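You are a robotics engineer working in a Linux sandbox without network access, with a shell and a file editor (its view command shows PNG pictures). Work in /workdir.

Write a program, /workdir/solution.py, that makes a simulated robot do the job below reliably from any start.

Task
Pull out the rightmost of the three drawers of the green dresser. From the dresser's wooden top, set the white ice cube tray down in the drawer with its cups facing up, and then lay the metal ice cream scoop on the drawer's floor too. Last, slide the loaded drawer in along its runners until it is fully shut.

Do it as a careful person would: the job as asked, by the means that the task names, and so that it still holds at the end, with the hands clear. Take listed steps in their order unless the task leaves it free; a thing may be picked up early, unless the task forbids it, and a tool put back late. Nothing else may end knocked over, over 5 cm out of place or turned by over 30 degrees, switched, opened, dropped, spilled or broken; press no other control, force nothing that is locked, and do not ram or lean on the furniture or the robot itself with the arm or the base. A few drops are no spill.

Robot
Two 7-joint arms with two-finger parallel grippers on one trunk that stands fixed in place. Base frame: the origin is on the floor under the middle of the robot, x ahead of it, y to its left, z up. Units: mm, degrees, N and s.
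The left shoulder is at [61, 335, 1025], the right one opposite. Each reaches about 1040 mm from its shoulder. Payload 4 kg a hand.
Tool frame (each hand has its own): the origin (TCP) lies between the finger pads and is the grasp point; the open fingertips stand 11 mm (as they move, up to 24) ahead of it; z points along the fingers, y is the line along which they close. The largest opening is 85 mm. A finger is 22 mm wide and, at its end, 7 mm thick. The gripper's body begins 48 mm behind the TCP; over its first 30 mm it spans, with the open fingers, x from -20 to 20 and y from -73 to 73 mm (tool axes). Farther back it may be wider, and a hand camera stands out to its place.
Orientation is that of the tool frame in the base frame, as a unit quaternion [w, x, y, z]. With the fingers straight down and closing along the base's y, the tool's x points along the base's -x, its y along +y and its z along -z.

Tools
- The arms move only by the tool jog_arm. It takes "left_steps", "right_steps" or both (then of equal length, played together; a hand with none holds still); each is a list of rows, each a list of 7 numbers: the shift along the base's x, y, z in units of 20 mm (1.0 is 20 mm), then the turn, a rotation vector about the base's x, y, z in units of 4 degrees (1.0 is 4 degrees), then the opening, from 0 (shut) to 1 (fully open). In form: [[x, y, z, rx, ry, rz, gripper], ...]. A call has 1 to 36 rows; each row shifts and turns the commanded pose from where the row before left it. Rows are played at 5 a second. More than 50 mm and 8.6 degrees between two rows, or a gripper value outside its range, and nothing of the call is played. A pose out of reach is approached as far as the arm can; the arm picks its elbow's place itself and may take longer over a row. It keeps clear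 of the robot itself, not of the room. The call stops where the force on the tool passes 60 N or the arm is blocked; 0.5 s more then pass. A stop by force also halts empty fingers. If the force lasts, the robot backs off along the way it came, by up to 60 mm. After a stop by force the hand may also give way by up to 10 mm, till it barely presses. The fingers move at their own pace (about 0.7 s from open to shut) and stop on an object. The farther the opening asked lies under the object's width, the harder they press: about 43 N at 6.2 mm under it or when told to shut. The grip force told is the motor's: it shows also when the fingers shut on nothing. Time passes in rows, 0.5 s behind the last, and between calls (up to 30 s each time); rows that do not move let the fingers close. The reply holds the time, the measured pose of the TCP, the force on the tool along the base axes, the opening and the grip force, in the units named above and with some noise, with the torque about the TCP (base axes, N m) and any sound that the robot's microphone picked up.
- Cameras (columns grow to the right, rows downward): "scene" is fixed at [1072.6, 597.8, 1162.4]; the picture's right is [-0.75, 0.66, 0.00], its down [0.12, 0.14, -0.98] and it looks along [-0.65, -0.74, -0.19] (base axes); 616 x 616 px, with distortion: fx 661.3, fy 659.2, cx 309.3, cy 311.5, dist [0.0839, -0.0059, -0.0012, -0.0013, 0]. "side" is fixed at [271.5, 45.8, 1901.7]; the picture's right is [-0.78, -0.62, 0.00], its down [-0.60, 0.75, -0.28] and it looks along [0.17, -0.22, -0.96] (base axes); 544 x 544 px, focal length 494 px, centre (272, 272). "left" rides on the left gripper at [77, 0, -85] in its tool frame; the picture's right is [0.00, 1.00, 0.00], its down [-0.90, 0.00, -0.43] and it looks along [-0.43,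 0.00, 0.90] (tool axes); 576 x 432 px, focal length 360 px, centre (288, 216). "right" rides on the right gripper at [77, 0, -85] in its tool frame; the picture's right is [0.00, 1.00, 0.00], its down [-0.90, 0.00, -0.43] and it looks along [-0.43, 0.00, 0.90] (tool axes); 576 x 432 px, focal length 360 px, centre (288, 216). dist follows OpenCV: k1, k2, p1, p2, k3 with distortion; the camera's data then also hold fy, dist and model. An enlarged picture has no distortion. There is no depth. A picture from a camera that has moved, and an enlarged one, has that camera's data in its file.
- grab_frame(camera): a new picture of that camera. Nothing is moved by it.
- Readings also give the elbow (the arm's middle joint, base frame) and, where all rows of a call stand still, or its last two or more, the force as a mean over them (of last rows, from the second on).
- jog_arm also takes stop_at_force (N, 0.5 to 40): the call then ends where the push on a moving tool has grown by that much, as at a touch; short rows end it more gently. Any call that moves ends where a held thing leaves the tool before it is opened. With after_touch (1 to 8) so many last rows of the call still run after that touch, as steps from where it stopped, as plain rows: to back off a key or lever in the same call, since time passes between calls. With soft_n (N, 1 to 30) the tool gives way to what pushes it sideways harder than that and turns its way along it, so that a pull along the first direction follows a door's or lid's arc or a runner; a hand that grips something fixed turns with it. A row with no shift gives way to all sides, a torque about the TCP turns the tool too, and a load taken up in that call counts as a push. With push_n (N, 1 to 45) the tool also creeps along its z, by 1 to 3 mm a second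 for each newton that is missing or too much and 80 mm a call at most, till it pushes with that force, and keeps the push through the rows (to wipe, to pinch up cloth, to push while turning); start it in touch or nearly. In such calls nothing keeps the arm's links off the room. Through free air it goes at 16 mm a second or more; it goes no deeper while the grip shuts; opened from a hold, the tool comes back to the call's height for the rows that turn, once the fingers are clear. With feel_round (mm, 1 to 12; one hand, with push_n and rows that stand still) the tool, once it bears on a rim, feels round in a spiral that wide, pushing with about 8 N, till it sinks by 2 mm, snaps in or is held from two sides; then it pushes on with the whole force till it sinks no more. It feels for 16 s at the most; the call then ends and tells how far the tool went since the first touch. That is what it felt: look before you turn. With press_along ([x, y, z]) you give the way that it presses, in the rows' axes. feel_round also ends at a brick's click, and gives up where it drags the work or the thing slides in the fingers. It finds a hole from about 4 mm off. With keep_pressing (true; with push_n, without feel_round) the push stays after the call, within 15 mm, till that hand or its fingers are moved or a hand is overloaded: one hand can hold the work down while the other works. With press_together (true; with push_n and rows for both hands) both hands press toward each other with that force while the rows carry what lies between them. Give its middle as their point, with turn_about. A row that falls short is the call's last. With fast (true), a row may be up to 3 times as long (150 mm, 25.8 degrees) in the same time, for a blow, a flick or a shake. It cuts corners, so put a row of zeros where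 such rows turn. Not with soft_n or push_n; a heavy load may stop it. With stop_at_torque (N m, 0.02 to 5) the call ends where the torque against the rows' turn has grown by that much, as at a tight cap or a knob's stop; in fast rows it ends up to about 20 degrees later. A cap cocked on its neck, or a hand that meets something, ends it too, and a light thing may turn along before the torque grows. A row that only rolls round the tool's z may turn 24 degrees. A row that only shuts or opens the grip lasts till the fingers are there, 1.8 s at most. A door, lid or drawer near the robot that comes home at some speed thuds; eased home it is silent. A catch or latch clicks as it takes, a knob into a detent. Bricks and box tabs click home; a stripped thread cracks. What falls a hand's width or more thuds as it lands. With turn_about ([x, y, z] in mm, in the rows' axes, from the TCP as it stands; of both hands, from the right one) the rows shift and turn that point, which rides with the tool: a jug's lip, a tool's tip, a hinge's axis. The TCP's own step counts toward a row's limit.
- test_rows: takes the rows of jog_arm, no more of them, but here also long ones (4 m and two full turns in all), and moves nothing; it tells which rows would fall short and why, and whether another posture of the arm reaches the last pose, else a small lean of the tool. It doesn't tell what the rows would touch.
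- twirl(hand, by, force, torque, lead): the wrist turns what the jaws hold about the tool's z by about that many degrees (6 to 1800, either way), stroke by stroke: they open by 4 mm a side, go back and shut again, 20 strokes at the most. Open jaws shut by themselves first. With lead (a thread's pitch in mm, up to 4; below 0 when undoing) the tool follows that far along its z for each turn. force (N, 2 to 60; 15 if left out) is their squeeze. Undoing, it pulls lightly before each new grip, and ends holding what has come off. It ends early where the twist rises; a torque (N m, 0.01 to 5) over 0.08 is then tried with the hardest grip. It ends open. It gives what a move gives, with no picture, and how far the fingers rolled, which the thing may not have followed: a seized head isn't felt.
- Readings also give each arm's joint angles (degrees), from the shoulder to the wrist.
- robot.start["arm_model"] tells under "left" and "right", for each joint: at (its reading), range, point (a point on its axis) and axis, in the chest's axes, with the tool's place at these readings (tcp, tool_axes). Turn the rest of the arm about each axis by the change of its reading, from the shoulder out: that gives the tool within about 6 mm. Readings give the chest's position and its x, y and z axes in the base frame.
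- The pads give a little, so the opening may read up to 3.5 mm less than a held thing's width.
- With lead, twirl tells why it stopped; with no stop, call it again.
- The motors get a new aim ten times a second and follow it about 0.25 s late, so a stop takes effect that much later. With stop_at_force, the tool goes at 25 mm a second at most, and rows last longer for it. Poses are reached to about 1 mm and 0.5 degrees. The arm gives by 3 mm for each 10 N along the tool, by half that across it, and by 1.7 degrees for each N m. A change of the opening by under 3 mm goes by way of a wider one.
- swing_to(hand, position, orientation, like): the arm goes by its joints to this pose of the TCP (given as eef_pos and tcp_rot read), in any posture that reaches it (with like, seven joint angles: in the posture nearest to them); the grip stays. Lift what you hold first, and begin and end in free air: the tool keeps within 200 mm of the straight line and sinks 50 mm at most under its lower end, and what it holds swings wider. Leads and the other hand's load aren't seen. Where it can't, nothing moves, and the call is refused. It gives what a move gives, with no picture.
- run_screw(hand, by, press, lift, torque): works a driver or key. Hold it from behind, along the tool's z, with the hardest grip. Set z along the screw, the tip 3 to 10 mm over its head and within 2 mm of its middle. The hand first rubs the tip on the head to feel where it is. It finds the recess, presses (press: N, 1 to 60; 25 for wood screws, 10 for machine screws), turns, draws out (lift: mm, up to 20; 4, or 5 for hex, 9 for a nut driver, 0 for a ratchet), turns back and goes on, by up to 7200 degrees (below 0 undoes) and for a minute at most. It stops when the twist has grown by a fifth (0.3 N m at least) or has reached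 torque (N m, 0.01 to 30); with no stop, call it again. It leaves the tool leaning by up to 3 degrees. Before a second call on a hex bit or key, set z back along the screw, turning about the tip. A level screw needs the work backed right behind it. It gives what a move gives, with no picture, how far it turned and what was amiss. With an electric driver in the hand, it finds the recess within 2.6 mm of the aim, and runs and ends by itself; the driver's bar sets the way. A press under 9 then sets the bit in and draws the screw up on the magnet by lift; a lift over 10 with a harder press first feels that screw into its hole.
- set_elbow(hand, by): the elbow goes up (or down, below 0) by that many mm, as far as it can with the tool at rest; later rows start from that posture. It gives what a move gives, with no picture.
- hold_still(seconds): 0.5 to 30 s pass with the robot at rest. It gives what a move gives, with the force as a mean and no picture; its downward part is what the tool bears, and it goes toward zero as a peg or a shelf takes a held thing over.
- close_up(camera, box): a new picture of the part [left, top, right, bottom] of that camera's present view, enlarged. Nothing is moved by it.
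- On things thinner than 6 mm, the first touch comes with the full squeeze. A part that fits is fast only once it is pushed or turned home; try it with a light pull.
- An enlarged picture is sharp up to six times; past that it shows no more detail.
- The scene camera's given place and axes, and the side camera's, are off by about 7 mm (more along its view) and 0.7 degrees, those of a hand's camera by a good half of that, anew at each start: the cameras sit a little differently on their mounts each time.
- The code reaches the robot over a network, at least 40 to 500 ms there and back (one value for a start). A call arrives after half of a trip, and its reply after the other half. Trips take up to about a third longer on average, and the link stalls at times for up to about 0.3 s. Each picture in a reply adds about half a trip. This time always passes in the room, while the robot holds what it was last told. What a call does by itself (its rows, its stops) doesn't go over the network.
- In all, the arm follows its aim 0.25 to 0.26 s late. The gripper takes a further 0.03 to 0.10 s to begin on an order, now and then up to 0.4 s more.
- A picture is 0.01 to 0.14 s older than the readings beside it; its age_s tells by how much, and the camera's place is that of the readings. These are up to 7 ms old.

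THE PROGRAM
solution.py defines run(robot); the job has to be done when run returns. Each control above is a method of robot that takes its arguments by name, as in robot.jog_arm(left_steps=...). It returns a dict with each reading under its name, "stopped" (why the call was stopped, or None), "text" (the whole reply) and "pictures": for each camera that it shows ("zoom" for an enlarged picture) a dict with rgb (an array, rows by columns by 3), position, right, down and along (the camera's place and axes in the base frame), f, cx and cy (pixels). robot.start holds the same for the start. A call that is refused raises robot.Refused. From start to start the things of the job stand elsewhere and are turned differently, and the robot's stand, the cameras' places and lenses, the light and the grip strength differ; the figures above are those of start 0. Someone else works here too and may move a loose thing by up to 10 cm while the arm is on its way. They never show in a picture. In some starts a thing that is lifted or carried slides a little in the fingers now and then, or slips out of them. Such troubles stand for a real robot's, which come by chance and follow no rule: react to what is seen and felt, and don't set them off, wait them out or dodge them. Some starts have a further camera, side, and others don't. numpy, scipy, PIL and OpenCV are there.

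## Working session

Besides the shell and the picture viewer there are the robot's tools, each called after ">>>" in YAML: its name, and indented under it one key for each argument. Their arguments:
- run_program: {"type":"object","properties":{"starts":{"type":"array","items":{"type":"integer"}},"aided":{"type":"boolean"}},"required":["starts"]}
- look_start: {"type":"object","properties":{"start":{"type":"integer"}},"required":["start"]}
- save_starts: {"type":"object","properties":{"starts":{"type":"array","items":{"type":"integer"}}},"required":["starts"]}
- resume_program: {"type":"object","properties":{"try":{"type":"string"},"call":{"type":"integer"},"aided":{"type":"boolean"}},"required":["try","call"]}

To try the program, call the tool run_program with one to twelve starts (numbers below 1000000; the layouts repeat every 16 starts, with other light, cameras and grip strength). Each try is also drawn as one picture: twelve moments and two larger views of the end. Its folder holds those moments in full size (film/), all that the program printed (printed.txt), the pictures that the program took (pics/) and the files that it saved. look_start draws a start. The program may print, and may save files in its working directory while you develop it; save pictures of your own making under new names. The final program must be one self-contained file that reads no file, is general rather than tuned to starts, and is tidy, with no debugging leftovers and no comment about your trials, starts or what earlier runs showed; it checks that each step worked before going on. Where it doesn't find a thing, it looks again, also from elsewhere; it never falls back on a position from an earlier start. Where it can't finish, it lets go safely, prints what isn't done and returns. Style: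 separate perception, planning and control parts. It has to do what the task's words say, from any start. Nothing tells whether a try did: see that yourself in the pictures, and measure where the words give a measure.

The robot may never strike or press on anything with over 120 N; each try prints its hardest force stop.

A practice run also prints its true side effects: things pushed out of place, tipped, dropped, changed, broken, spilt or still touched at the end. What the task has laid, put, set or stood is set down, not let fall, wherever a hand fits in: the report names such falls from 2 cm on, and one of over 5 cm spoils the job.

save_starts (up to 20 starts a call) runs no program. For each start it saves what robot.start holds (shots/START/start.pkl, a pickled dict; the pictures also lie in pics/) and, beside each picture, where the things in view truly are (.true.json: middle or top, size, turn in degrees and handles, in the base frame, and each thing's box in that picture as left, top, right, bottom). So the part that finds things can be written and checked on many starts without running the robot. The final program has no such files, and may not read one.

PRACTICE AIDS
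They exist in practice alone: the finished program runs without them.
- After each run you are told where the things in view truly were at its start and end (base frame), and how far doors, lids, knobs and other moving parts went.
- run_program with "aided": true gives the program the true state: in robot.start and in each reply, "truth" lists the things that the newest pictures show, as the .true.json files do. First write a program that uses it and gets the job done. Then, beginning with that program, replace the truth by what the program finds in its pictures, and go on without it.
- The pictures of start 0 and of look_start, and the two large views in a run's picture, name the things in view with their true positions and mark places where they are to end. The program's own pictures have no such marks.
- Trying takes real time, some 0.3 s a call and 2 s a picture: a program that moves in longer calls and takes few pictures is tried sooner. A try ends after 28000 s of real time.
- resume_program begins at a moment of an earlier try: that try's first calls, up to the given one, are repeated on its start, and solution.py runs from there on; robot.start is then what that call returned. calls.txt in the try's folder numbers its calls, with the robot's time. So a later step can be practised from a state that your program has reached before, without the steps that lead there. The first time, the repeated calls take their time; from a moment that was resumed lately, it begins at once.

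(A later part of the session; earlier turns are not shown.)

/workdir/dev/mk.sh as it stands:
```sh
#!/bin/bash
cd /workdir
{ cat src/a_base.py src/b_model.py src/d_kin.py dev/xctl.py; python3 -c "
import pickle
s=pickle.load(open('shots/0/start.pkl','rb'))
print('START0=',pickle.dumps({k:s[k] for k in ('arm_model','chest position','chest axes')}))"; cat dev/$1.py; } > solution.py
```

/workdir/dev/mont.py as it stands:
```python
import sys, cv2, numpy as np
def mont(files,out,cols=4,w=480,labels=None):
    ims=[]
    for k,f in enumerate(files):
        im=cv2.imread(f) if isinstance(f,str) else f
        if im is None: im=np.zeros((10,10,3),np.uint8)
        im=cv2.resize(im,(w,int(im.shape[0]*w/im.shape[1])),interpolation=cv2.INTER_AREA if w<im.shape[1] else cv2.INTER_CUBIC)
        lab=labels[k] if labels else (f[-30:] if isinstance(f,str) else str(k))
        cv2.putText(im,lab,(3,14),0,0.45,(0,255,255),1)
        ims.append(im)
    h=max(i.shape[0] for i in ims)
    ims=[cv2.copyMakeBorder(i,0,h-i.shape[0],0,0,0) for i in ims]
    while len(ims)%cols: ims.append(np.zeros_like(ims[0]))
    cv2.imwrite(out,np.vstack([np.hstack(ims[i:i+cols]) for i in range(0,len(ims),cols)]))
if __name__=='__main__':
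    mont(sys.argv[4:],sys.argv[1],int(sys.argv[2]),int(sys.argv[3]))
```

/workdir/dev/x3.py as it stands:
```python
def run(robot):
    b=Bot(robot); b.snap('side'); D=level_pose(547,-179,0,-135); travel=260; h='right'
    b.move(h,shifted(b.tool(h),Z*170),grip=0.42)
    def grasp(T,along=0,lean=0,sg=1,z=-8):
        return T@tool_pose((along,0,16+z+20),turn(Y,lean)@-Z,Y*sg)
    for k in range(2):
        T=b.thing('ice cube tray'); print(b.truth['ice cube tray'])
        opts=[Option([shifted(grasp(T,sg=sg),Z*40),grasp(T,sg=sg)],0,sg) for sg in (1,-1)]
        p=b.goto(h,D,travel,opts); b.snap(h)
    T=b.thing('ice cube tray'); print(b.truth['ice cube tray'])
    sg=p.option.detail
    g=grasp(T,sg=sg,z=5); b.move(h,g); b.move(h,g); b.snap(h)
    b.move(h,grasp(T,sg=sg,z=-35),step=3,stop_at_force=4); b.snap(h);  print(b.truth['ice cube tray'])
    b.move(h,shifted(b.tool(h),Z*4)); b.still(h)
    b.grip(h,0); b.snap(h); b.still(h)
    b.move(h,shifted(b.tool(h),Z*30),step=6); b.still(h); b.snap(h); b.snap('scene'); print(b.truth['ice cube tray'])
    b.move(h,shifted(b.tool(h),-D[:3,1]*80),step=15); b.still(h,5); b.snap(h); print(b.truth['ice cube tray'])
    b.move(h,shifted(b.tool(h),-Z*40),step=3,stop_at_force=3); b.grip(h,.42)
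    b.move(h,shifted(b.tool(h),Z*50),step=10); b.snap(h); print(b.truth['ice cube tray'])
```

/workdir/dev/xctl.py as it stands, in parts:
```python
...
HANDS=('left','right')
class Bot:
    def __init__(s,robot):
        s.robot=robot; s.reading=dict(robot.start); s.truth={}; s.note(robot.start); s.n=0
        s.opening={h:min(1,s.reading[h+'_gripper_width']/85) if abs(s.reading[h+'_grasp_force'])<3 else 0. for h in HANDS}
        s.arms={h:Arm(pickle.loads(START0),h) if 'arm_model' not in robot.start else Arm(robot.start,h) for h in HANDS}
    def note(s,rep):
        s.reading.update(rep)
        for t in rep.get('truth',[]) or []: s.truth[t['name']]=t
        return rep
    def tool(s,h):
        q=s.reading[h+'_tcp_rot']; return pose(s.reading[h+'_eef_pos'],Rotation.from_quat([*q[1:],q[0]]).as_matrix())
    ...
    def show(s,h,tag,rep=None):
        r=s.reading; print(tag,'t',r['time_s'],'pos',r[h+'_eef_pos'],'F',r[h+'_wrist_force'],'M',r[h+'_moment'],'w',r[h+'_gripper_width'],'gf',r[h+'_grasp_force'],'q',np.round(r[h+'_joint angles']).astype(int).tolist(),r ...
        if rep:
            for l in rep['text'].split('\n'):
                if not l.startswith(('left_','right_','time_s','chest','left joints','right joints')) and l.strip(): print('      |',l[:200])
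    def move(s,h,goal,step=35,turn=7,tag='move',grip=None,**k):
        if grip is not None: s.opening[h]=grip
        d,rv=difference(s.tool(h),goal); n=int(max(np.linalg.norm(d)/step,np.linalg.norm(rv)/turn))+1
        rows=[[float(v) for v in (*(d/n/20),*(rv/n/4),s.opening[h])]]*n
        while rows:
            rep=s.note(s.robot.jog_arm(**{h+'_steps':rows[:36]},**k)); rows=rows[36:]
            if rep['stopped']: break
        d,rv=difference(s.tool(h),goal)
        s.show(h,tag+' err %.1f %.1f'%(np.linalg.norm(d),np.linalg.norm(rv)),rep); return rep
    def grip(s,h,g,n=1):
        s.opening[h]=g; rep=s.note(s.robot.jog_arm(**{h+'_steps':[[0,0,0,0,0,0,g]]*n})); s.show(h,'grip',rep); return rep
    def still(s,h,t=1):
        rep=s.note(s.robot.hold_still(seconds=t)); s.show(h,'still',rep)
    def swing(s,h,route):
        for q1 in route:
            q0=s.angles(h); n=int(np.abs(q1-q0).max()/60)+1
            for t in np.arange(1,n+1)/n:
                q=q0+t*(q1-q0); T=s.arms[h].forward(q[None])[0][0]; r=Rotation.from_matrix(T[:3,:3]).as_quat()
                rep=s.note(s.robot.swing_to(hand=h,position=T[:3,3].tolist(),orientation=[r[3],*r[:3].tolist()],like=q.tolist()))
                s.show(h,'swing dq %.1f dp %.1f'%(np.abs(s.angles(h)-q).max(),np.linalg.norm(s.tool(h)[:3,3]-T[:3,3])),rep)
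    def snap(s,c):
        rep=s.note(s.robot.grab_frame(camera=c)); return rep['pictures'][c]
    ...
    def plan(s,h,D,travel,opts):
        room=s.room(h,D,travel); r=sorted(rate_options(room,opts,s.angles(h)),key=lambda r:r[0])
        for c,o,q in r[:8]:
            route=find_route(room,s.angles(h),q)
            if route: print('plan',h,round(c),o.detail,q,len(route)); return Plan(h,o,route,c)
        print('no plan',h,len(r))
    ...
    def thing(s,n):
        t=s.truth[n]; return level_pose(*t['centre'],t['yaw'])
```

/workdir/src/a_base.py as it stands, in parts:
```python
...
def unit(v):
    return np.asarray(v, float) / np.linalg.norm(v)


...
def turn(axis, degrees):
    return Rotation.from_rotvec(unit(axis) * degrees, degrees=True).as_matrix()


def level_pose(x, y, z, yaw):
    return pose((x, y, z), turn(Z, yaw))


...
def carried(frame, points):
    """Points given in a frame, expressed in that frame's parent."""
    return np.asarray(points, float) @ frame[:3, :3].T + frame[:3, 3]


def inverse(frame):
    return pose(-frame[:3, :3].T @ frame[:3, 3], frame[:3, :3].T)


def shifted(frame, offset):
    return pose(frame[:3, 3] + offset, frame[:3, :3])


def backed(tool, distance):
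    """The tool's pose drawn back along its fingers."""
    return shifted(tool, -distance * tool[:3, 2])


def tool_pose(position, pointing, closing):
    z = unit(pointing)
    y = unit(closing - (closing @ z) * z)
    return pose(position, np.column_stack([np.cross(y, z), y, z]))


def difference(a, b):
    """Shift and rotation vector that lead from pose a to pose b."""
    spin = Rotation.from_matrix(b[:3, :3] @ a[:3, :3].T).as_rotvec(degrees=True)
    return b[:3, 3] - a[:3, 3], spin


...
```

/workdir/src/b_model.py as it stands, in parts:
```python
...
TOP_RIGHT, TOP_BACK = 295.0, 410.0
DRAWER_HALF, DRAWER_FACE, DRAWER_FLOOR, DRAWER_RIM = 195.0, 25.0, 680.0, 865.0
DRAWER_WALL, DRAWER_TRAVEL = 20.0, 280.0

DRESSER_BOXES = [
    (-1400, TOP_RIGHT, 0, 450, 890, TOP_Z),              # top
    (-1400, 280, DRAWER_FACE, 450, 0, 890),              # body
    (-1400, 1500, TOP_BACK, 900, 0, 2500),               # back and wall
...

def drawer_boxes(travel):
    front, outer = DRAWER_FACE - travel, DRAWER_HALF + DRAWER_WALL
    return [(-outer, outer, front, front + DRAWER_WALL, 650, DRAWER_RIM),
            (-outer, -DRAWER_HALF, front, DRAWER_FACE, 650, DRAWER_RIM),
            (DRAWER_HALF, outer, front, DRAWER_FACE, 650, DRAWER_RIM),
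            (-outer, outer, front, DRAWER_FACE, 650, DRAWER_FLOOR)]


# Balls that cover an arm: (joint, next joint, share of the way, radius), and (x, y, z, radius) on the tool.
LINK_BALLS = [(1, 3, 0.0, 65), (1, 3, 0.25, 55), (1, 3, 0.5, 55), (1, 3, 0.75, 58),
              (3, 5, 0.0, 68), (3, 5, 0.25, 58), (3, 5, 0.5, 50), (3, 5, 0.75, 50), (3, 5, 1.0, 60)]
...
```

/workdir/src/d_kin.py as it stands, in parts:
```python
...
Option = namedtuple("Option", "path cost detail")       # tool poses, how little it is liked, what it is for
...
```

View /workdir/dev/o.png

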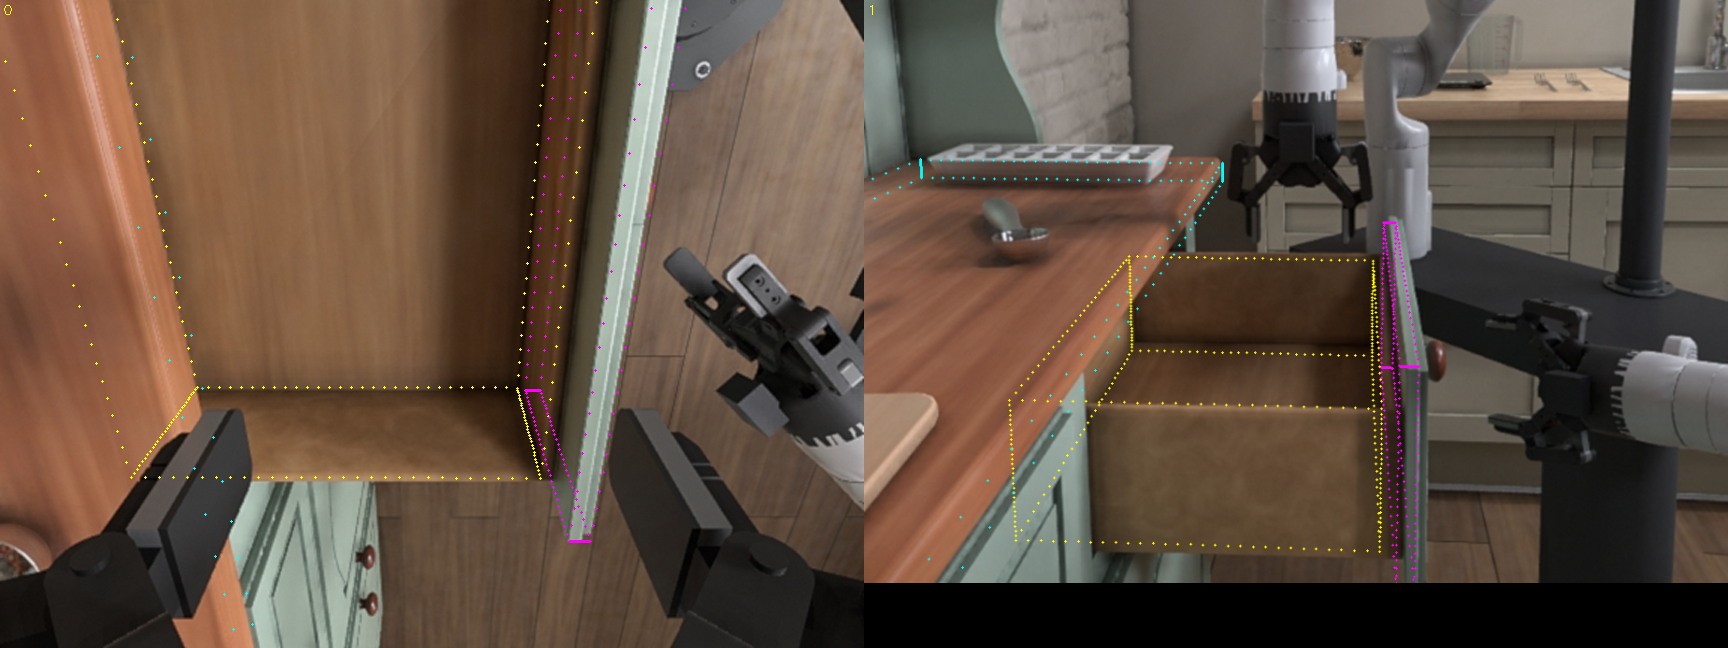

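>>> resume_program:
  try: "003_start0"
  call: 31
  aided: true

```text
start 0: the program crashed; ended at 54 s after 2 calls; force stops 0; side effects: none; picture: runs/004_start0/film.png
truly, at the start (base frame, mm): right dresser drawer middle [653.0, -285.0, 736.0], slid to 0.0 (shut 0.0, open 280.0); ice cube tray middle [565.0, -425.0, 936.0], turned 133.0 degrees; ice cream scoop middle [721.0, -211.0, 933.0], turned 75.0 degrees; honey jar middle [704.0, -491.0, 1307.0], turned -135.0 degrees; lid middle [704.0, -491.0, 1351.0], turned -135.0 degrees
truly, at the end (base frame, mm): right dresser drawer middle [469.0, -101.0, 736.0], slid to 259.6 (shut 0.0, open 280.0); ice cube tray middle [565.0, -425.0, 936.0], turned 133.0 degrees; right dresser drawer top [514.0, -146.0, 688.0], turned -135.0 degrees; ice cream scoop middle [721.0, -211.0, 933.0], turned 75.0 degrees
truly, parts that move: right dresser drawer slides from 0 (shut) to 280 (open) mm: 0 at the start, 0 to 259.6 on the way, 259.6 at the end; middle dresser drawer slides from 0 (shut) to 280 (open) mm: 0 at the start, 0 to 0 on the way, 0 at the end; right dresser door turns from 0 (shut) to 100 (open) degrees: 0 at the start, 0 to 0 on the way, 0 at the end
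move err 2.3 0.1 t 53.7 pos [460.5, -95.5, 1068.5] F [-0.6, 0.2, -0.1] M [0.02, 0.02, -0.01] w 35.3 gf 0.0 q [-111, -41, -95, 74, -42, 98, -128] 
{'name': 'ice cube tray', 'centre': [565.0, -425.0, 936.0], 'size': [270.0, 105.0, 32.0], 'yaw': 133.0, 'tilt': 0, 'foot_top_z': [920.0, 952.0]}
no plan right 0
Traceback (most recent call last):
  File "solution.py", line 391, in run
    p=b.goto(h,D,travel,opts); b.snap(h)
  File "solution.py", line 376, in goto
    p=s.plan(h,D,travel,opts); s.swing(h,p.route); s.move(h,p.option.path[0]); return p
                                         ^^^^^^^
AttributeError: 'NoneType' object has no attribute 'route'
```

```bash
cd /workdir; python3 - <<'E'
s=open('src/b_model.py').read()
old=s[s.index('DRAWER_HALF, DRAWER_FACE'):s.index('DRESSER_BOXES')]
s=s.replace(old,'''PANEL_HALF, PANEL_FACE, PANEL_BACK, PANEL_LOW, PANEL_HIGH = 224.0, 30.0, 48.0, 660.0, 862.0    # the drawer's front
DRAWER_HALF, DRAWER_FRONT, DRAWER_BACK, DRAWER_FLOOR, DRAWER_RIM = 205.0, 58.0, 368.0, 688.0, 816.0   # its inside
DRAWER_TRAVEL = 280.0

''').replace('(-1400, 280, DRAWER_FACE, 450, 0, 890),              # body','''(-1400, 280, PANEL_FACE, 450, PANEL_HIGH - 15, 890),  # body: above, below and beside the drawer
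    (-1400, 280, PANEL_FACE, 450, 0, PANEL_LOW),
    (-1400, -DRAWER_HALF, PANEL_FACE, 450, 0, 890),
    (DRAWER_HALF, 280, PANEL_FACE, 450, 0, 890),''')
old=s[s.index('def drawer_boxes'):s.index('# Balls that')]
s=s.replace(old,'''def drawer_boxes(travel):
    face, front = PANEL_FACE - travel, DRAWER_FRONT - travel
    return [(-PANEL_HALF, PANEL_HALF, face, PANEL_BACK - travel, PANEL_LOW, PANEL_HIGH),
            (-DRAWER_HALF, DRAWER_HALF, face, front, PANEL_LOW, DRAWER_RIM),
            (-DRAWER_HALF - 12, -DRAWER_HALF, face, DRAWER_BACK, PANEL_LOW, DRAWER_RIM),
            (DRAWER_HALF, DRAWER_HALF + 12, face, DRAWER_BACK, PANEL_LOW, DRAWER_RIM),
            (-DRAWER_HALF, DRAWER_HALF, face, DRAWER_BACK, PANEL_LOW, DRAWER_FLOOR)]


''')
open('src/b_model.py','w').write(s)
E
sed -i 's/def grasp(T,along=0,/def grasp(T,along=34.5,/; s/    for k in range(2):/    for k in range(1):/' dev/x3.py
python3 - <<'E'
s=open('/workdir/dev/x3.py').read()
s=s.replace("""    T=b.thing('ice cube tray'); print(b.truth['ice cube tray'])
    sg=""","""    T=b.thing('ice cube tray'); print(b.truth['ice cube tray'])
    if abs(carried(inverse(D),T[:3,3])[1]-187)>10: 
        print('moved'); return
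    sg=""")
open('/workdir/dev/x3.py','w').write(s)
E
dev/mk.sh x3
```

```text
(no output)
```

>>> resume_program:
  try: "003_start0"
  call: 31
  aided: true

```text
start 0: the program ran to its end; ended at 101 s after 28 calls; force stops 0; side effects: none; picture: runs/005_start0/film.png
truly, at the start (base frame, mm): right dresser drawer middle [653.0, -285.0, 736.0], slid to 0.0 (shut 0.0, open 280.0); ice cube tray middle [565.0, -425.0, 936.0], turned 133.0 degrees; ice cream scoop middle [721.0, -211.0, 933.0], turned 75.0 degrees; honey jar middle [704.0, -491.0, 1307.0], turned -135.0 degrees; lid middle [704.0, -491.0, 1351.0], turned -135.0 degrees
truly, at the end (base frame, mm): right dresser drawer middle [469.0, -101.0, 736.0], slid to 259.6 (shut 0.0, open 280.0); ice cube tray middle [510.0, -367.0, 936.0], turned 133.0 degrees; ice cream scoop middle [721.0, -211.0, 933.0], turned 75.0 degrees; honey jar middle [704.0, -491.0, 1307.0], turned -135.0 degrees; lid middle [704.0, -491.0, 1351.0], turned -135.0 degrees
truly, parts that move: right dresser drawer slides from 0 (shut) to 280 (open) mm: 0 at the start, 0 to 259.6 on the way, 259.6 at the end
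sked; the commanded pose now lies on the row's line, as far along as the tool got
{'name': 'ice cube tray', 'centre': [565.0, -425.0, 936.0], 'size': [270.0, 105.0, 32.0], 'yaw': 133.0, 'tilt': 0, 'foot_top_z': [920.0, 952.0]}
move err 1.5 0.0 t 74.2 pos [543.1, -398.7, 951.2] F [0.5, -0.7, 0.1] M [0.01, 0.0, 0.01] w 35.3 gf 0.0 q [-151, -49, -102, 85, -48, 85, 2] 
still t 76.0 pos [543.2, -398.8, 951.0] F [0.0, -0.7, -0.5] M [0.03, 0.0, -0.01] w 35.3 gf 0.1 q [-151, -49, -102, 85, -48, 85, 2] 
grip t 77.7 pos [543.2, -399.3, 950.8] F [-0.3, 0.2, -0.2] M [-0.01, -0.04, -0.01] w 4.8 gf 40.1 q [-151, -49, -102, 85, -48, 84, 3] 
still t 80.2 pos [543.2, -399.2, 950.8] F [-0.5, 0.7, 0.1] M [-0.11, -0.06, -0.02] w 4.8 gf 40.3 q [-151, -49, -102, 85, -48, 84, 3] 
move err 0.6 0.0 t 82.3 pos [542.9, -399.5, 981.2] F [0.3, 0.4, -0.1] M [0.01, 0.03, 0.02] w 4.8 gf 40.2 q [-151, -47, -100, 82, -46, 88, 1] 
still t 84.2 pos [542.8, -399.6, 980.9] F [-0.2, 0.1, -0.5] M [0.04, 0.0, 0.0] w 4.8 gf 40.3 q [-151, -47, -100, 82, -46, 88, 1] 
{'name': 'ice cube tray', 'centre': [566.0, -424.0, 966.0], 'size': [270.0, 105.0, 32.0], 'yaw': 133.0, 'tilt': 0, 'foot_top_z': [950.0, 982.0]}
move err 1.2 0.2 t 87.5 pos [486.5, -341.9, 981.3] F [-0.2, 0.2, -0.8] M [0.03, 0.0, 0.0] w 4.8 gf 40.5 q [-136, -44, -94, 94, -44, 84, -1] 
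still t 93.3 pos [486.7, -342.1, 981.0] F [0.2, 0.3, -0.9] M [0.03, 0.02, 0.0] w 4.8 gf 40.4 q [-137, -44, -94, 94, -44, 84, -1] 
{'name': 'ice cube tray', 'centre': [510.0, -367.0, 966.0], 'size': [270.0, 105.0, 32.0], 'yaw': 133.0, 'tilt': 0, 'foot_top_z': [950.0, 982.0]}
move err 9.8 0.1 t 97.3 pos [486.9, -342.8, 950.8] F [-0.4, -0.3, 0.9] M [-0.04, -0.02, -0.01] w 4.8 gf 39.8 q [-137, -46, -96, 97, -46, 81, 1] stopped in row 12 (right hand): the force on the tool changed by as much as was asked; the commanded pose now lies on the row's line, as far along as the tool got
      | stopped in row 12 (right hand): the force on the tool changed by as much as was asked; the commanded pose now lies on the row's line, as far along as the tool got
grip t 98.6 pos [486.9, -342.8, 950.8] F [-0.9, -0.2, -0.2] M [0.0, 0.0, -0.01] w 36.0 gf 0.0 q [-137, -46, -96, 97, -46, 81, 1] 
move err 0.4 0.0 t 100.7 pos [487.0, -343.0, 1000.5] F [0.3, 0.6, -0.1] M [0.03, -0.02, -0.01] w 36.0 gf 0.1 q [-136, -42, -93, 92, -42, 86, -2] 
{'name': 'ice cube tray', 'centre': [510.0, -367.0, 936.0], 'size': [270.0, 105.0, 32.0], 'yaw': 133.0, 'tilt': 0, 'foot_top_z': [920.0, 952.0]}
```

```bash
cd /workdir; head -16 runs/005_start0/printed.txt | cut -c1-200; python3 dev/mont.py dev/o.png 3 500 $(ls runs/005_start0/pics/*.png | grep -v '000_\|side' | tail -8|head -6)
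```

```text
move err 2.3 0.1 t 53.7 pos [460.5, -95.5, 1068.5] F [-0.6, 0.2, -0.1] M [0.02, 0.02, -0.01] w 35.3 gf 0.0 q [-111, -41, -95, 74, -42, 98, -128] 
{'name': 'ice cube tray', 'centre': [565.0, -425.0, 936.0], 'size': [270.0, 105.0, 32.0], 'yaw': 133.0, 'tilt': 0, 'foot_top_z': [920.0, 952.0]}
plan right 5 1 [-151.8  -45.2 -100.8   78.9  -44.2   90.2   -0.6] 1
swing dq 1.7 dp 0.3 t 57.8 pos [510.7, -187.7, 1047.5] F [0.0, -0.2, -0.1] M [-0.04, -0.01, 0.0] w 35.3 gf 0.1 q [-125, -42, -98, 76, -42, 95, -86] 
swing dq 0.9 dp 0.2 t 61.1 pos [538.6, -291.3, 1025.8] F [-0.6, -0.1, 0.0] M [0.0, 0.03, -0.01] w 35.3 gf 0.0 q [-138, -45, -98, 77, -44, 94, -43] 
swing dq 0.8 dp 0.5 t 64.3 pos [541.5, -400.1, 1003.6] F [0.4, 0.7, 0.5] M [0.01, 0.02, 0.01] w 35.3 gf 0.1 q [-152, -46, -100, 79, -45, 91, 0] 
move err 0.4 0.5 t 65.5 pos [541.4, -399.5, 1004.3] F [-0.5, -0.1, 0.3] M [-0.01, 0.01, -0.03] w 35.3 gf 0.1 q [-151, -46, -100, 79, -45, 90, 0] 
{'name': 'ice cube tray', 'centre': [565.0, -425.0, 936.0], 'size': [270.0, 105.0, 32.0], 'yaw': 133.0, 'tilt': 0, 'foot_top_z': [920.0, 952.0]}
move err 1.6 0.4 t 67.2 pos [540.0, -400.3, 977.4] F [-0.3, 0.2, -0.2] M [0.01, 0.02, 0.01] w 35.3 gf 0.0 q [-152, -47, -101, 82, -46, 88, 2] 
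move err 1.4 0.2 t 68.4 pos [542.1, -399.1, 978.0] F [0.2, 0.1, 0.3] M [-0.01, 0.0, -0.01] w 35.3 gf 0.2 q [-152, -48, -101, 82, -46, 88, 1] 
move err 10.3 0.2 t 72.5 pos [544.4, -399.3, 946.9] F [0.9, 0.5, 0.2] M [0.04, 0.02, 0.01] w 35.3 gf 0.1 q [-152, -50, -102, 85, -49, 84, 3] stopped in row 13 (right hand): the force on the tool chang
      | stopped in row 13 (right hand): the force on the tool changed by as much as was asked; the commanded pose now lies on the row's line, as far along as the tool got
{'name': 'ice cube tray', 'centre': [565.0, -425.0, 936.0], 'size': [270.0, 105.0, 32.0], 'yaw': 133.0, 'tilt': 0, 'foot_top_z': [920.0, 952.0]}
move err 1.5 0.0 t 74.2 pos [543.1, -398.7, 951.2] F [0.5, -0.7, 0.1] M [0.01, 0.0, 0.01] w 35.3 gf 0.0 q [-151, -49, -102, 85, -48, 85, 2] 
still t 76.0 pos [543.2, -398.8, 951.0] F [0.0, -0.7, -0.5] M [0.03, 0.0, -0.01] w 35.3 gf 0.1 q [-151, -49, -102, 85, -48, 85, 2] 
grip t 77.7 pos [543.2, -399.3, 950.8] F [-0.3, 0.2, -0.2] M [-0.01, -0.04, -0.01] w 4.8 gf 40.1 q [-151, -49, -102, 85, -48, 84, 3] 
```

View /workdir/dev/o.png

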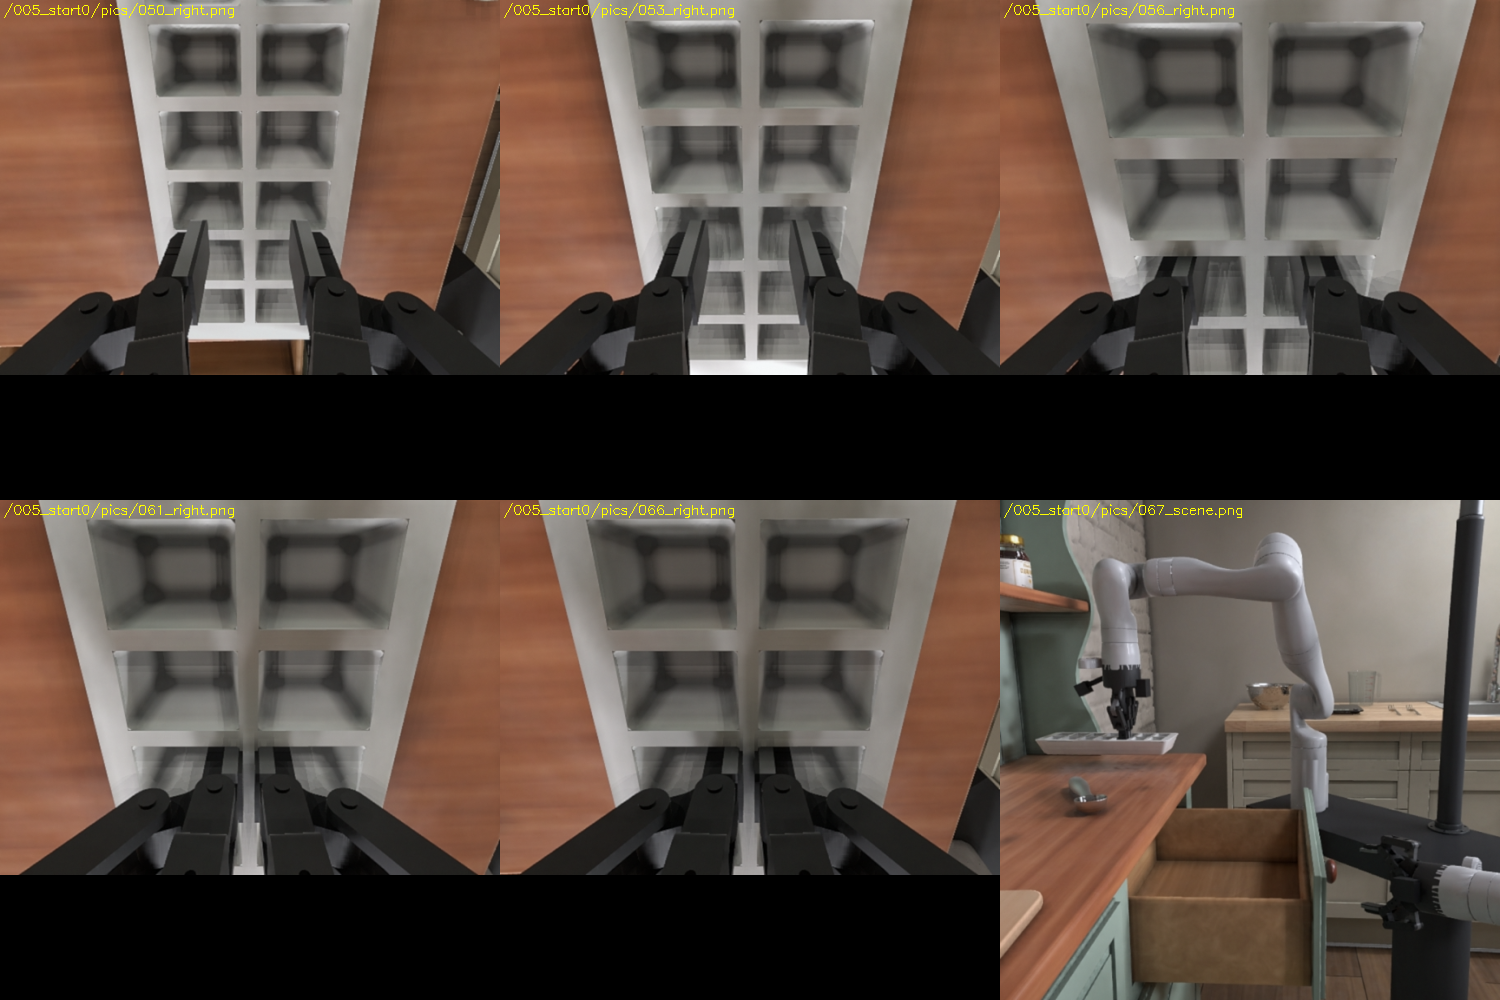

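```bash
cd /workdir; python3 - <<'E'
s=open('dev/xctl.py').read()
s=s.replace("s.note(robot.start); s.n=0","s.note(robot.start); s.n=0; s.aim={h:s.tool(h) for h in HANDS}")
s=s.replace("d,rv=difference(s.tool(h),goal); n=","d,rv=difference(s.aim[h],goal); n=")
s=s.replace("""        d,rv=difference(s.tool(h),goal)
        s.show(h,tag+' err %.1f %.1f'%(np.linalg.norm(d),np.linalg.norm(rv)),rep)""","""        d,rv=difference(goal,s.tool(h)); s.aim[h]=s.tool(h) if rep['stopped'] or 'soft_n' in k else goal
        s.show(h,tag+' err %s %.1f'%(d,np.linalg.norm(rv)),rep)""")
s=s.replace("                s.show(h,'swing","                s.aim[h]=T; s.show(h,'swing")
s=s.replace("""print(tag,'t',r['time_s'],'pos',r[h+'_eef_pos'],'F',r[h+'_wrist_force'],'M',r[h+'_moment'],'w',r[h+'_gripper_width'],'gf',r[h+'_grasp_force'],'q',np.round(r[h+'_joint angles']).astype(int).tolist(),r['stopped'] or '')""","""print(tag,'pos',r[h+'_eef_pos'],'F',r[h+'_wrist_force'],'w',r[h+'_gripper_width'],(r['stopped'] or '')[:70])""")
s=s.replace("if not l.startswith(('left_',","if not l.startswith(('stopped','left_',")
open('dev/xctl.py','w').write(s)
E
cat > dev/x4.py <<'E'
def run(robot):
    b=Bot(robot); b.snap('side'); D=level_pose(547,-179,0,-135); travel=260; h='right'
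    def grasp(T,at,closing,lean,sg,depth):
        side=np.cross(closing,Z); t=np.radians(lean); point=np.sin(t)*side-np.cos(t)*Z
        s0=(depth+11*abs(np.sin(t)))*np.tan(t)/2
        tip=np.array([*at,16-depth])+s0*side
        g=T@tool_pose(tip-23*point,point,closing*sg)
        way=T[:3,:3]@unit(depth*Z-s0*side)
        return [shifted(g,way*(depth+25)),shifted(g,way*(depth+6)),g]
    def tr(tag): t=b.truth['ice cube tray']; print('     ==',tag,t['centre'],t['yaw'],t['tilt'],t['foot_top_z'])
    for at,closing,lean,depth,op in (((0,0),Y,15,14,30),((0,0),Y,22,12,30),((103.5,0),Y,0,22,30),((17.25,21.5),X,30,15,20),((-17.25,-21.5),X,0,22,20),((86,21.5),X,20,17,20)):
        print('#####',at,closing,lean,depth)
        b.move(h,shifted(b.aim[h],Z*30),grip=op/85)
        T=b.thing('ice cube tray'); tr('before')
        opts=[Option(grasp(T,at,closing,lean*l,sg,depth),0,(sg,l)) for sg in (1,-1) for l in (1,-1)]
        p=b.plan(h,D,travel,opts)
        if p is None: continue
        import io,contextlib
        with contextlib.redirect_stdout(io.StringIO()): b.swing(h,p.route)
        b.move(h,p.option.path[1],step=8)
        b.move(h,p.option.path[2],step=4,stop_at_force=5)
        b.grip(h,0); b.snap(h); tr('gripped')
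        b.move(h,shifted(b.aim[h],Z*40),step=10); b.snap(h); tr('lifted')
        b.note(robot.jog_arm(right_steps=[[1,0,0,0,0,0,0]]*2+[[-1,0,0,0,0,0,0]]*2+[[0,0,0,0,0,0,0]]*10)); b.snap(h); tr('shaken')
        b.move(h,shifted(b.aim[h],-Z*44),step=5,stop_at_force=3); b.grip(h,op/85)
        b.move(h,p.option.path[0],step=8); b.snap(h); tr('released')
E
dev/mk.sh x4; tail -1 runs/005_start0/calls.txt
```

```text
59 101.1 s grab_frame
```

>>> resume_program:
  try: "005_start0"
  call: 59
  aided: true

```text
start 0: the program ran to its end; ended at 236 s after 85 calls; force stops 0; side effects: none; picture: runs/006_start0/film.png
truly, at the start (base frame, mm): right dresser drawer middle [653.0, -285.0, 736.0], slid to 0.0 (shut 0.0, open 280.0); ice cube tray middle [565.0, -425.0, 936.0], turned 133.0 degrees; ice cream scoop middle [721.0, -211.0, 933.0], turned 75.0 degrees; honey jar middle [704.0, -491.0, 1307.0], turned -135.0 degrees; lid middle [704.0, -491.0, 1351.0], turned -135.0 degrees
truly, at the end (base frame, mm): right dresser drawer middle [469.0, -101.0, 736.0], slid to 259.6 (shut 0.0, open 280.0); ice cube tray middle [501.0, -376.0, 936.0], turned 134.0 degrees; right dresser drawer top [514.0, -146.0, 688.0], turned -135.0 degrees; ice cream scoop middle [721.0, -211.0, 933.0], turned 75.0 degrees; honey jar middle [704.0, -491.0, 1307.0], turned -135.0 degrees
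truly, parts that move: right dresser drawer slides from 0 (shut) to 280 (open) mm: 0 at the start, 0 to 259.6 on the way, 259.6 at the end
 stopped in row 9 (right hand): the force on the tool changed by as muc
grip pos [468.4, -380.5, 957.2] F [-1.3, 0.0, -0.7] w 20.1 
move err [-0.5 -0.8 -0.4] 0.1 pos [457.5, -392.4, 993.7] F [0.1, 0.0, 0.0] w 20.1 
     == released [500.0, -375.0, 936.0] 134.0 0 [920.0, 952.0]
##### (-17.25, -21.5) [1. 0. 0.] 0 22
move err [-0.8 -1.  -0. ] 0.2 pos [457.2, -392.6, 1024.1] F [-0.5, 0.2, 0.3] w 20.1 
     == before [500.0, -375.0, 936.0] 134.0 0 [920.0, 952.0]
plan right 3 (1, 1) [-145.4  -52.8  -86.1   83.   -53.2   97.4  -83.9] 1
move err [-0.1 -0.3  0.7] 0.1 pos [527.3, -372.8, 981.7] F [-0.5, 0.6, 0.2] w 20.1 
move err [-0.2 -0.3  0.4] 0.0 pos [527.2, -372.8, 953.4] F [-0.1, -0.6, 0.8] w 20.1 
grip pos [527.3, -372.9, 953.5] F [0.3, 0.4, -0.5] w 5.1 
     == gripped [500.0, -375.0, 936.0] 134.0 0 [920.0, 952.0]
move err [ 0.2 -0.8  0.3] 0.1 pos [527.6, -373.3, 993.3] F [0.0, 0.7, -1.1] w 5.1 
     == lifted [500.0, -374.0, 976.0] 134.0 0 [960.0, 992.0]
     == shaken [500.0, -374.0, 974.0] 134.0 4 [954.0, 993.0]
move err [-0.5  0.5 11.1] 0.1 pos [526.9, -372.0, 960.1] F [-0.2, -1.1, -0.5] w 5.1 stopped in row 9 (right hand): the force on the tool changed by as muc
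grip pos [526.9, -372.0, 960.1] F [0.4, -0.5, 0.1] w 19.9 
move err [ 0.2 -0.5  0.5] 0.1 pos [527.6, -373.0, 1000.5] F [-0.1, 0.4, -0.3] w 19.9 
     == released [499.0, -375.0, 936.0] 134.0 0 [920.0, 952.0]
##### (86, 21.5) [1. 0. 0.] 20 17
move err [ 0.4 -0.9  0.7] 0.1 pos [527.8, -373.4, 1030.7] F [-0.2, 0.8, 0.6] w 19.9 
     == before [499.0, -375.0, 936.0] 134.0 0 [920.0, 952.0]
plan right 2 (1, -1) [-127.9  -53.8  -85.8   87.9  -33.9   96.9  -95.3] 1
move err [-0.1 -0.5 -0.2] 0.0 pos [430.2, -322.3, 978.9] F [-0.9, -0.6, -0.1] w 19.9 
move err [-0.8  0.1  0.6] 0.0 pos [425.9, -325.1, 957.2] F [0.3, 0.8, 0.2] w 19.9 
grip pos [425.9, -325.1, 957.3] F [0.8, 0.0, 0.2] w 4.8 
     == gripped [500.0, -376.0, 936.0] 134.0 0 [920.0, 952.0]
move err [-0.7 -0.5  0.8] 0.2 pos [426.0, -325.7, 997.4] F [0.7, -0.3, -0.8] w 4.8 
     == lifted [500.0, -376.0, 976.0] 134.0 0 [959.0, 992.0]
     == shaken [502.0, -375.0, 974.0] 134.0 0 [958.0, 991.0]
move err [ 0.5 -0.3  4.7] 0.1 pos [427.2, -325.5, 957.3] F [1.1, 0.5, -0.2] w 4.8 stopped in row 9 (right hand): the force on the tool changed by as muc
grip pos [427.2, -325.5, 957.3] F [0.4, 0.5, -0.2] w 20.2 
move err [-1.   0.4  0.1] 0.1 pos [432.3, -318.5, 997.7] F [-0.5, 0.2, -0.6] w 20.2 
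     == released [501.0, -376.0, 936.0] 134.0 0 [920.0, 952.0]
```

```bash
cd /workdir; cat $(ls -d runs/*|tail -1)/printed.txt | sed 's/pos \[[^]]*\] //' | cut -c1-130
```

```text
##### (0, 0) [0. 1. 0.] 15 14
move err [-0.2 -0.8 -1.1] 0.0 F [0.0, -0.2, 0.6] w 30.1 
     == before [509.0, -368.0, 936.0] 133.0 0 [920.0, 952.0]
plan right 2 (1, -1) [-125.7  -41.3  -88.9   99.5  -40.4   68.7   -4.5] 1
move err [-0.   0.3 -0.9] 0.1 F [0.8, -0.2, 0.2] w 30.1 
move err [-1.2 -0.  -0.3] 0.1 F [0.6, 0.4, 0.3] w 30.1 
grip F [0.7, -0.6, -0.1] w 4.7 
     == gripped [508.0, -368.0, 936.0] 133.0 0 [920.0, 952.0]
move err [-0.8  0.4 -0.4] 0.1 F [-0.4, -0.4, -1.1] w 4.7 
     == lifted [509.0, -368.0, 976.0] 133.0 0 [960.0, 992.0]
     == shaken [509.0, -369.0, 976.0] 133.0 0 [960.0, 992.0]
move err [-1.4 -0.5  3.8] 0.1 F [0.1, -0.7, 1.4] w 4.7 stopped in row 9 (right hand): the force on the tool changed by as muc
grip F [0.1, 0.2, -0.1] w 29.8 
move err [ 0.8 -0.  -1.5] 0.1 F [0.9, 0.0, -0.3] w 29.8 
     == released [508.0, -369.0, 936.0] 133.0 0 [920.0, 952.0]
##### (0, 0) [0. 1. 0.] 22 12
move err [-0.6  0.8 -0.7] 0.1 F [0.5, -0.9, -0.1] w 29.8 
     == before [508.0, -369.0, 936.0] 133.0 0 [920.0, 952.0]
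plan right 1 (1, -1) [-117.6  -41.   -86.3  105.4  -38.7   59.    -7.4] 1
move err [-1.1 -0.1  0. ] 0.3 F [-0.7, 0.3, 0.3] w 29.8 
move err [ 0.5 -0.3  0.9] 0.2 F [0.7, -0.2, 0.0] w 29.8 
grip F [0.8, -0.8, -0.1] w 5.0 
     == gripped [508.0, -369.0, 936.0] 133.0 0 [920.0, 952.0]
move err [-0.4 -0.2  1. ] 0.3 F [1.1, 0.1, -1.1] w 0.1 
     == lifted [506.0, -369.0, 936.0] 133.0 0 [920.0, 952.0]
     == shaken [506.0, -369.0, 936.0] 133.0 0 [920.0, 952.0]
move err [ 0.2 -0.  20.7] 0.3 F [-0.4, 0.1, 1.2] w 0.1 stopped in row 7 (right hand): the force on the tool changed by as muc
grip F [0.6, -0.3, 0.0] w 30.2 
move err [-1.3 -0.9 -0.3] 0.3 F [0.1, -0.1, 0.7] w 30.2 
     == released [500.0, -375.0, 936.0] 134.0 0 [920.0, 952.0]
##### (103.5, 0) [0. 1. 0.] 0 22
move err [-1.4 -0.3 -1.3] 0.1 F [-0.2, 0.2, -0.3] w 30.2 
     == before [500.0, -375.0, 936.0] 134.0 0 [920.0, 952.0]
plan right 1 (1, 1) [-122.   -39.8  -85.1  101.3  -39.9   84.5   -3. ] 1
move err [ 0.3 -0.4 -0.4] 0.3 F [0.3, 0.3, -0.5] w 30.2 
move err [ 0.3  0.5 -0.8] 0.3 F [-0.2, 0.2, -0.2] w 30.2 
grip F [-0.6, -0.3, -0.3] w 5.3 
     == gripped [500.0, -375.0, 936.0] 134.0 0 [920.0, 952.0]
move err [-0.2  0.6  0.7] 0.3 F [0.0, 0.0, -1.1] w 4.7 
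     == lifted [500.0, -375.0, 977.0] 134.0 0 [961.0, 994.0]
     == shaken [500.0, -376.0, 975.0] 134.0 0 [959.0, 992.0]
move err [ 0.4 -0.1  3.1] 0.2 F [0.5, 0.7, 0.5] w 4.7 stopped in row 9 (right hand): the force on the tool changed by as muc
grip F [0.6, -0.6, 0.5] w 30.1 
move err [-0.7  0.6  0.3] 0.4 F [-0.1, -0.7, 0.2] w 30.1 
     == released [500.0, -375.0, 936.0] 134.0 0 [920.0, 952.0]
##### (17.25, 21.5) [1. 0. 0.] 30 15
move err [-1.  -0.4  2.1] 0.4 F [-0.3, 0.1, 0.2] w 20.2 
     == before [500.0, -375.0, 936.0] 134.0 0 [920.0, 952.0]
plan right 4 (1, 1) [-153.9  -41.2  -83.8  112.8  -65.6   95.9  -50.8] 1
move err [-0.2 -0.5 -0.5] 0.1 F [0.1, 0.1, -0.8] w 20.2 
move err [-0.  -0.1  0.5] 0.1 F [0.7, 0.7, -0.2] w 20.2 
grip F [-0.4, 0.3, 0.0] w 5.2 
     == gripped [500.0, -375.0, 936.0] 134.0 0 [920.0, 952.0]
move err [0.4 0.7 0.1] 0.1 F [0.6, 0.0, -0.7] w 4.9 
     == lifted [501.0, -375.0, 976.0] 134.0 0 [959.0, 992.0]
     == shaken [500.0, -375.0, 975.0] 134.0 0 [959.0, 991.0]
move err [-0.1  0.9  4.3] 0.1 F [-1.1, -0.1, 0.9] w 4.9 stopped in row 9 (right hand): the force on the tool changed by as muc
grip F [-1.3, 0.0, -0.7] w 20.1 
move err [-0.5 -0.8 -0.4] 0.1 F [0.1, 0.0, 0.0] w 20.1 
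     == released [500.0, -375.0, 936.0] 134.0 0 [920.0, 952.0]
##### (-17.25, -21.5) [1. 0. 0.] 0 22
move err [-0.8 -1.  -0. ] 0.2 F [-0.5, 0.2, 0.3] w 20.1 
     == before [500.0, -375.0, 936.0] 134.0 0 [920.0, 952.0]
plan right 3 (1, 1) [-145.4  -52.8  -86.1   83.   -53.2   97.4  -83.9] 1
move err [-0.1 -0.3  0.7] 0.1 F [-0.5, 0.6, 0.2] w 20.1 
move err [-0.2 -0.3  0.4] 0.0 F [-0.1, -0.6, 0.8] w 20.1 
grip F [0.3, 0.4, -0.5] w 5.1 
     == gripped [500.0, -375.0, 936.0] 134.0 0 [920.0, 952.0]
move err [ 0.2 -0.8  0.3] 0.1 F [0.0, 0.7, -1.1] w 5.1 
     == lifted [500.0, -374.0, 976.0] 134.0 0 [960.0, 992.0]
     == shaken [500.0, -374.0, 974.0] 134.0 4 [954.0, 993.0]
move err [-0.5  0.5 11.1] 0.1 F [-0.2, -1.1, -0.5] w 5.1 stopped in row 9 (right hand): the force on the tool changed by as muc
grip F [0.4, -0.5, 0.1] w 19.9 
move err [ 0.2 -0.5  0.5] 0.1 F [-0.1, 0.4, -0.3] w 19.9 
     == released [499.0, -375.0, 936.0] 134.0 0 [920.0, 952.0]
##### (86, 21.5) [1. 0. 0.] 20 17
move err [ 0.4 -0.9  0.7] 0.1 F [-0.2, 0.8, 0.6] w 19.9 
     == before [499.0, -375.0, 936.0] 134.0 0 [920.0, 952.0]
plan right 2 (1, -1) [-127.9  -53.8  -85.8   87.9  -33.9   96.9  -95.3] 1
move err [-0.1 -0.5 -0.2] 0.0 F [-0.9, -0.6, -0.1] w 19.9 
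move err [-0.8  0.1  0.6] 0.0 F [0.3, 0.8, 0.2] w 19.9 
grip F [0.8, 0.0, 0.2] w 4.8 
     == gripped [500.0, -376.0, 936.0] 134.0 0 [920.0, 952.0]
move err [-0.7 -0.5  0.8] 0.2 F [0.7, -0.3, -0.8] w 4.8 
     == lifted [500.0, -376.0, 976.0] 134.0 0 [959.0, 992.0]
     == shaken [502.0, -375.0, 974.0] 134.0 0 [958.0, 991.0]
move err [ 0.5 -0.3  4.7] 0.1 F [1.1, 0.5, -0.2] w 4.8 stopped in row 9 (right hand): the force on the tool changed by as muc
grip F [0.4, 0.5, -0.2] w 20.2 
move err [-1.   0.4  0.1] 0.1 F [-0.5, 0.2, -0.6] w 20.2 
     == released [501.0, -376.0, 936.0] 134.0 0 [920.0, 952.0]
```

```bash
cd /workdir; cat > dev/x5.py <<'E'
def run(robot):
    import io,contextlib
    b=Bot(robot); b.snap('side'); D=level_pose(547,-179,0,-135); travel=260; h='right'
    def grasp(T,x,lean,side,sg,z):
        R=turn(X,side)@turn(Y,lean); point=R@-Z
        g=T@tool_pose(np.array([x,0,z-13])-23*point,point,R@Y*sg)
        return [backed(g,70),backed(g,35),g]
    def tr(tag): t=b.truth['ice cream scoop']; print('     ==',tag,t['centre'],t['yaw'],t['tilt'],t['foot_top_z'])
    for x,lean,side,z,op in ((-20,0,0,3,50),(-45,0,0,3,50),(0,0,0,3,50),(-25,40,0,8,50),(-25,15,15,7,42)):
        print('#####',x,lean,side,z)
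        b.move(h,shifted(b.aim[h],Z*30),grip=op/85)
        for k in range(2):
            T=b.thing('ice cream scoop'); tr('before')
            opts=[Option(grasp(T,x,lean*l,side*m,sg,z),0,(sg,l,m)) for sg in (1,-1) for l in (1,-1) for m in (1,-1)]
            p=b.plan(h,D,travel,opts)
            if p is None: break
            with contextlib.redirect_stdout(io.StringIO()):
                b.swing(h,p.route); b.snap(h); b.move(h,p.option.path[1],step=8); b.snap(h)
            if np.abs(T-b.thing('ice cream scoop')).max()<3: break
            b.move(h,p.option.path[0])
        if p is None: continue
        b.move(h,p.option.path[2],step=4,stop_at_force=5)
        b.grip(h,0); b.snap(h); tr('gripped')
        b.move(h,shifted(b.aim[h],Z*40),step=10); b.snap(h); tr('lifted')
        b.note(robot.jog_arm(right_steps=[[1,0,0,0,0,0,0]]*2+[[-1,0,0,0,0,0,0]]*2+[[0,0,0,0,0,0,0]]*10)); b.still(h,2); b.snap(h); tr('shaken')
        b.move(h,shifted(b.aim[h],-Z*44),step=5,stop_at_force=4); b.grip(h,op/85)
        b.move(h,p.option.path[0],step=8); b.snap(h); tr('released')
E
dev/mk.sh x5
```

```text
(no output)
```

>>> resume_program:
  try: "005_start0"
  call: 59
  aided: true

```text
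start 0: the program ran to its end; ended at 165 s after 39 calls; force stops 0; side effects: none; picture: runs/007_start0/film.png
truly, at the start (base frame, mm): right dresser drawer middle [653.0, -285.0, 736.0], slid to 0.0 (shut 0.0, open 280.0); ice cube tray middle [565.0, -425.0, 936.0], turned 133.0 degrees; ice cream scoop middle [721.0, -211.0, 933.0], turned 75.0 degrees; honey jar middle [704.0, -491.0, 1307.0], turned -135.0 degrees; lid middle [704.0, -491.0, 1351.0], turned -135.0 degrees
truly, at the end (base frame, mm): right dresser drawer middle [469.0, -101.0, 736.0], slid to 259.6 (shut 0.0, open 280.0); ice cube tray middle [509.0, -368.0, 936.0], turned 133.0 degrees; right dresser drawer top [514.0, -146.0, 688.0], turned -135.0 degrees; ice cream scoop middle [741.0, -212.0, 933.0], turned 74.0 degrees; serving spoon middle [1051.0, -115.0, 1019.0], turned -179.0 degrees; dessert spoon middle [1051.0, -95.0, 1021.0], turned 136.0 degrees; long spoon middle [1064.0, -162.0, 1044.0], turned 56.0 degrees; white cutlery pot middle [1083.0, -108.0, 985.0], turned -135.0 degrees; sugar jar middle [976.0, -214.0, 1305.0], turned -135.0 degrees; wood handled spoon middle [1083.0, -76.0, 1019.0], turned -110.0 degrees; honey jar middle [704.0, -491.0, 1307.0], turned -135.0 degrees; red handled spoon middle [1114.0, -92.0, 1021.0], turned -170.0 degrees; dessert spoon middle [1100.0, -79.0, 1017.0], turned 31.0 degrees; lid middle [704.0, -491.0, 1351.0], turned -135.0 degrees
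truly, parts that move: right dresser drawer slides from 0 (shut) to 280 (open) mm: 0 at the start, 0 to 259.6 on the way, 259.6 at the end
rce on the tool changed by as muc
grip pos [736.1, -230.6, 946.3] F [-0.3, -0.4, 0.0] w 49.9 
move err [ 1.  -0.1  0.3] 0.4 pos [716.8, -230.4, 1016.3] F [0.0, -0.5, -0.4] w 49.9 
     == released [741.0, -213.0, 933.0] 75.0 1 [919.0, 946.0]
##### -45 0 0 3
move err [ -0.3   0.4 -16.1] 0.4 pos [715.5, -229.9, 1029.9] F [-0.8, 0.3, 0.3] w 49.9 
      | right hand out of reach, approached as far as the arm can: row 1 (row 1: joint 4 at its end (1 is at the shoulder); short by 15.0 mm and 0.0 degrees)
     == before [741.0, -213.0, 933.0] 75.0 1 [919.0, 946.0]
no plan right 0
##### 0 0 0 3
move err [ -0.4   0.6 -42.9] 0.3 pos [715.4, -229.7, 1033.1] F [0.6, -0.2, 0.1] w 49.9 
      | right hand out of reach, approached as far as the arm can: row 1 (row 1: joint 4, 6 at its end (1 is at the shoulder); short by 28.0 mm and 0.0 degrees)
     == before [741.0, -213.0, 933.0] 75.0 1 [919.0, 946.0]
no plan right 0
##### -25 40 0 8
move err [ -0.7   0.6 -71.8] 0.3 pos [715.1, -229.7, 1034.2] F [0.8, -0.6, -0.1] w 49.9 
      | right hand out of reach, approached as far as the arm can: row 1 (row 1: joint 4, 6 at its end (1 is at the shoulder); short by 29.0 mm and 0.0 degrees)
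     == before [741.0, -213.0, 933.0] 75.0 1 [919.0, 946.0]
no plan right 0
##### -25 15 15 7
move err [  -0.9    0.6 -100.7] 0.3 pos [714.9, -229.7, 1035.3] F [-0.2, 0.5, -0.1] w 41.9 
      | right hand out of reach, approached as far as the arm can: row 1 (row 1: joint 4, 6 at its end (1 is at the shoulder); short by 29.0 mm and 0.0 degrees)
     == before [741.0, -213.0, 933.0] 75.0 1 [919.0, 946.0]
plan right 4 (-1, 1, -1) [-150.4  -55.1 -134.4   34.8  -17.1   89.4   69.1] 1
move err [-0.6 -0.7  1.7] 0.1 pos [729.9, -230.6, 950.2] F [-0.2, 1.1, 2.6] w 41.9 
grip pos [729.7, -229.9, 949.7] F [1.2, 0.5, 3.3] w 27.5 
     == gripped [739.0, -212.0, 933.0] 74.0 3 [919.0, 947.0]
move err [-0.9  0.2  0.4] 0.3 pos [729.6, -229.7, 988.9] F [-0.3, -0.1, -0.9] w 27.5 
     == lifted [739.0, -212.0, 972.0] 74.0 3 [958.0, 986.0]
still pos [729.9, -231.1, 989.3] F [-1.0, -0.6, -0.8] w 27.5 
     == shaken [740.0, -213.0, 972.0] 74.0 3 [958.0, 987.0]
move err [0.2 0.8 5. ] 0.1 pos [730.7, -229.1, 949.5] F [-0.7, 0.1, 0.6] w 27.5 stopped in row 9 (right hand): the force on the tool changed by as muc
grip pos [730.7, -229.0, 950.0] F [-0.4, -0.2, 1.5] w 42.3 
move err [-1.3  0.3 -1.1] 0.2 pos [717.0, -207.6, 1012.7] F [0.7, 0.2, -0.7] w 42.3 
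     == released [741.0, -212.0, 933.0] 74.0 1 [920.0, 946.0]
```

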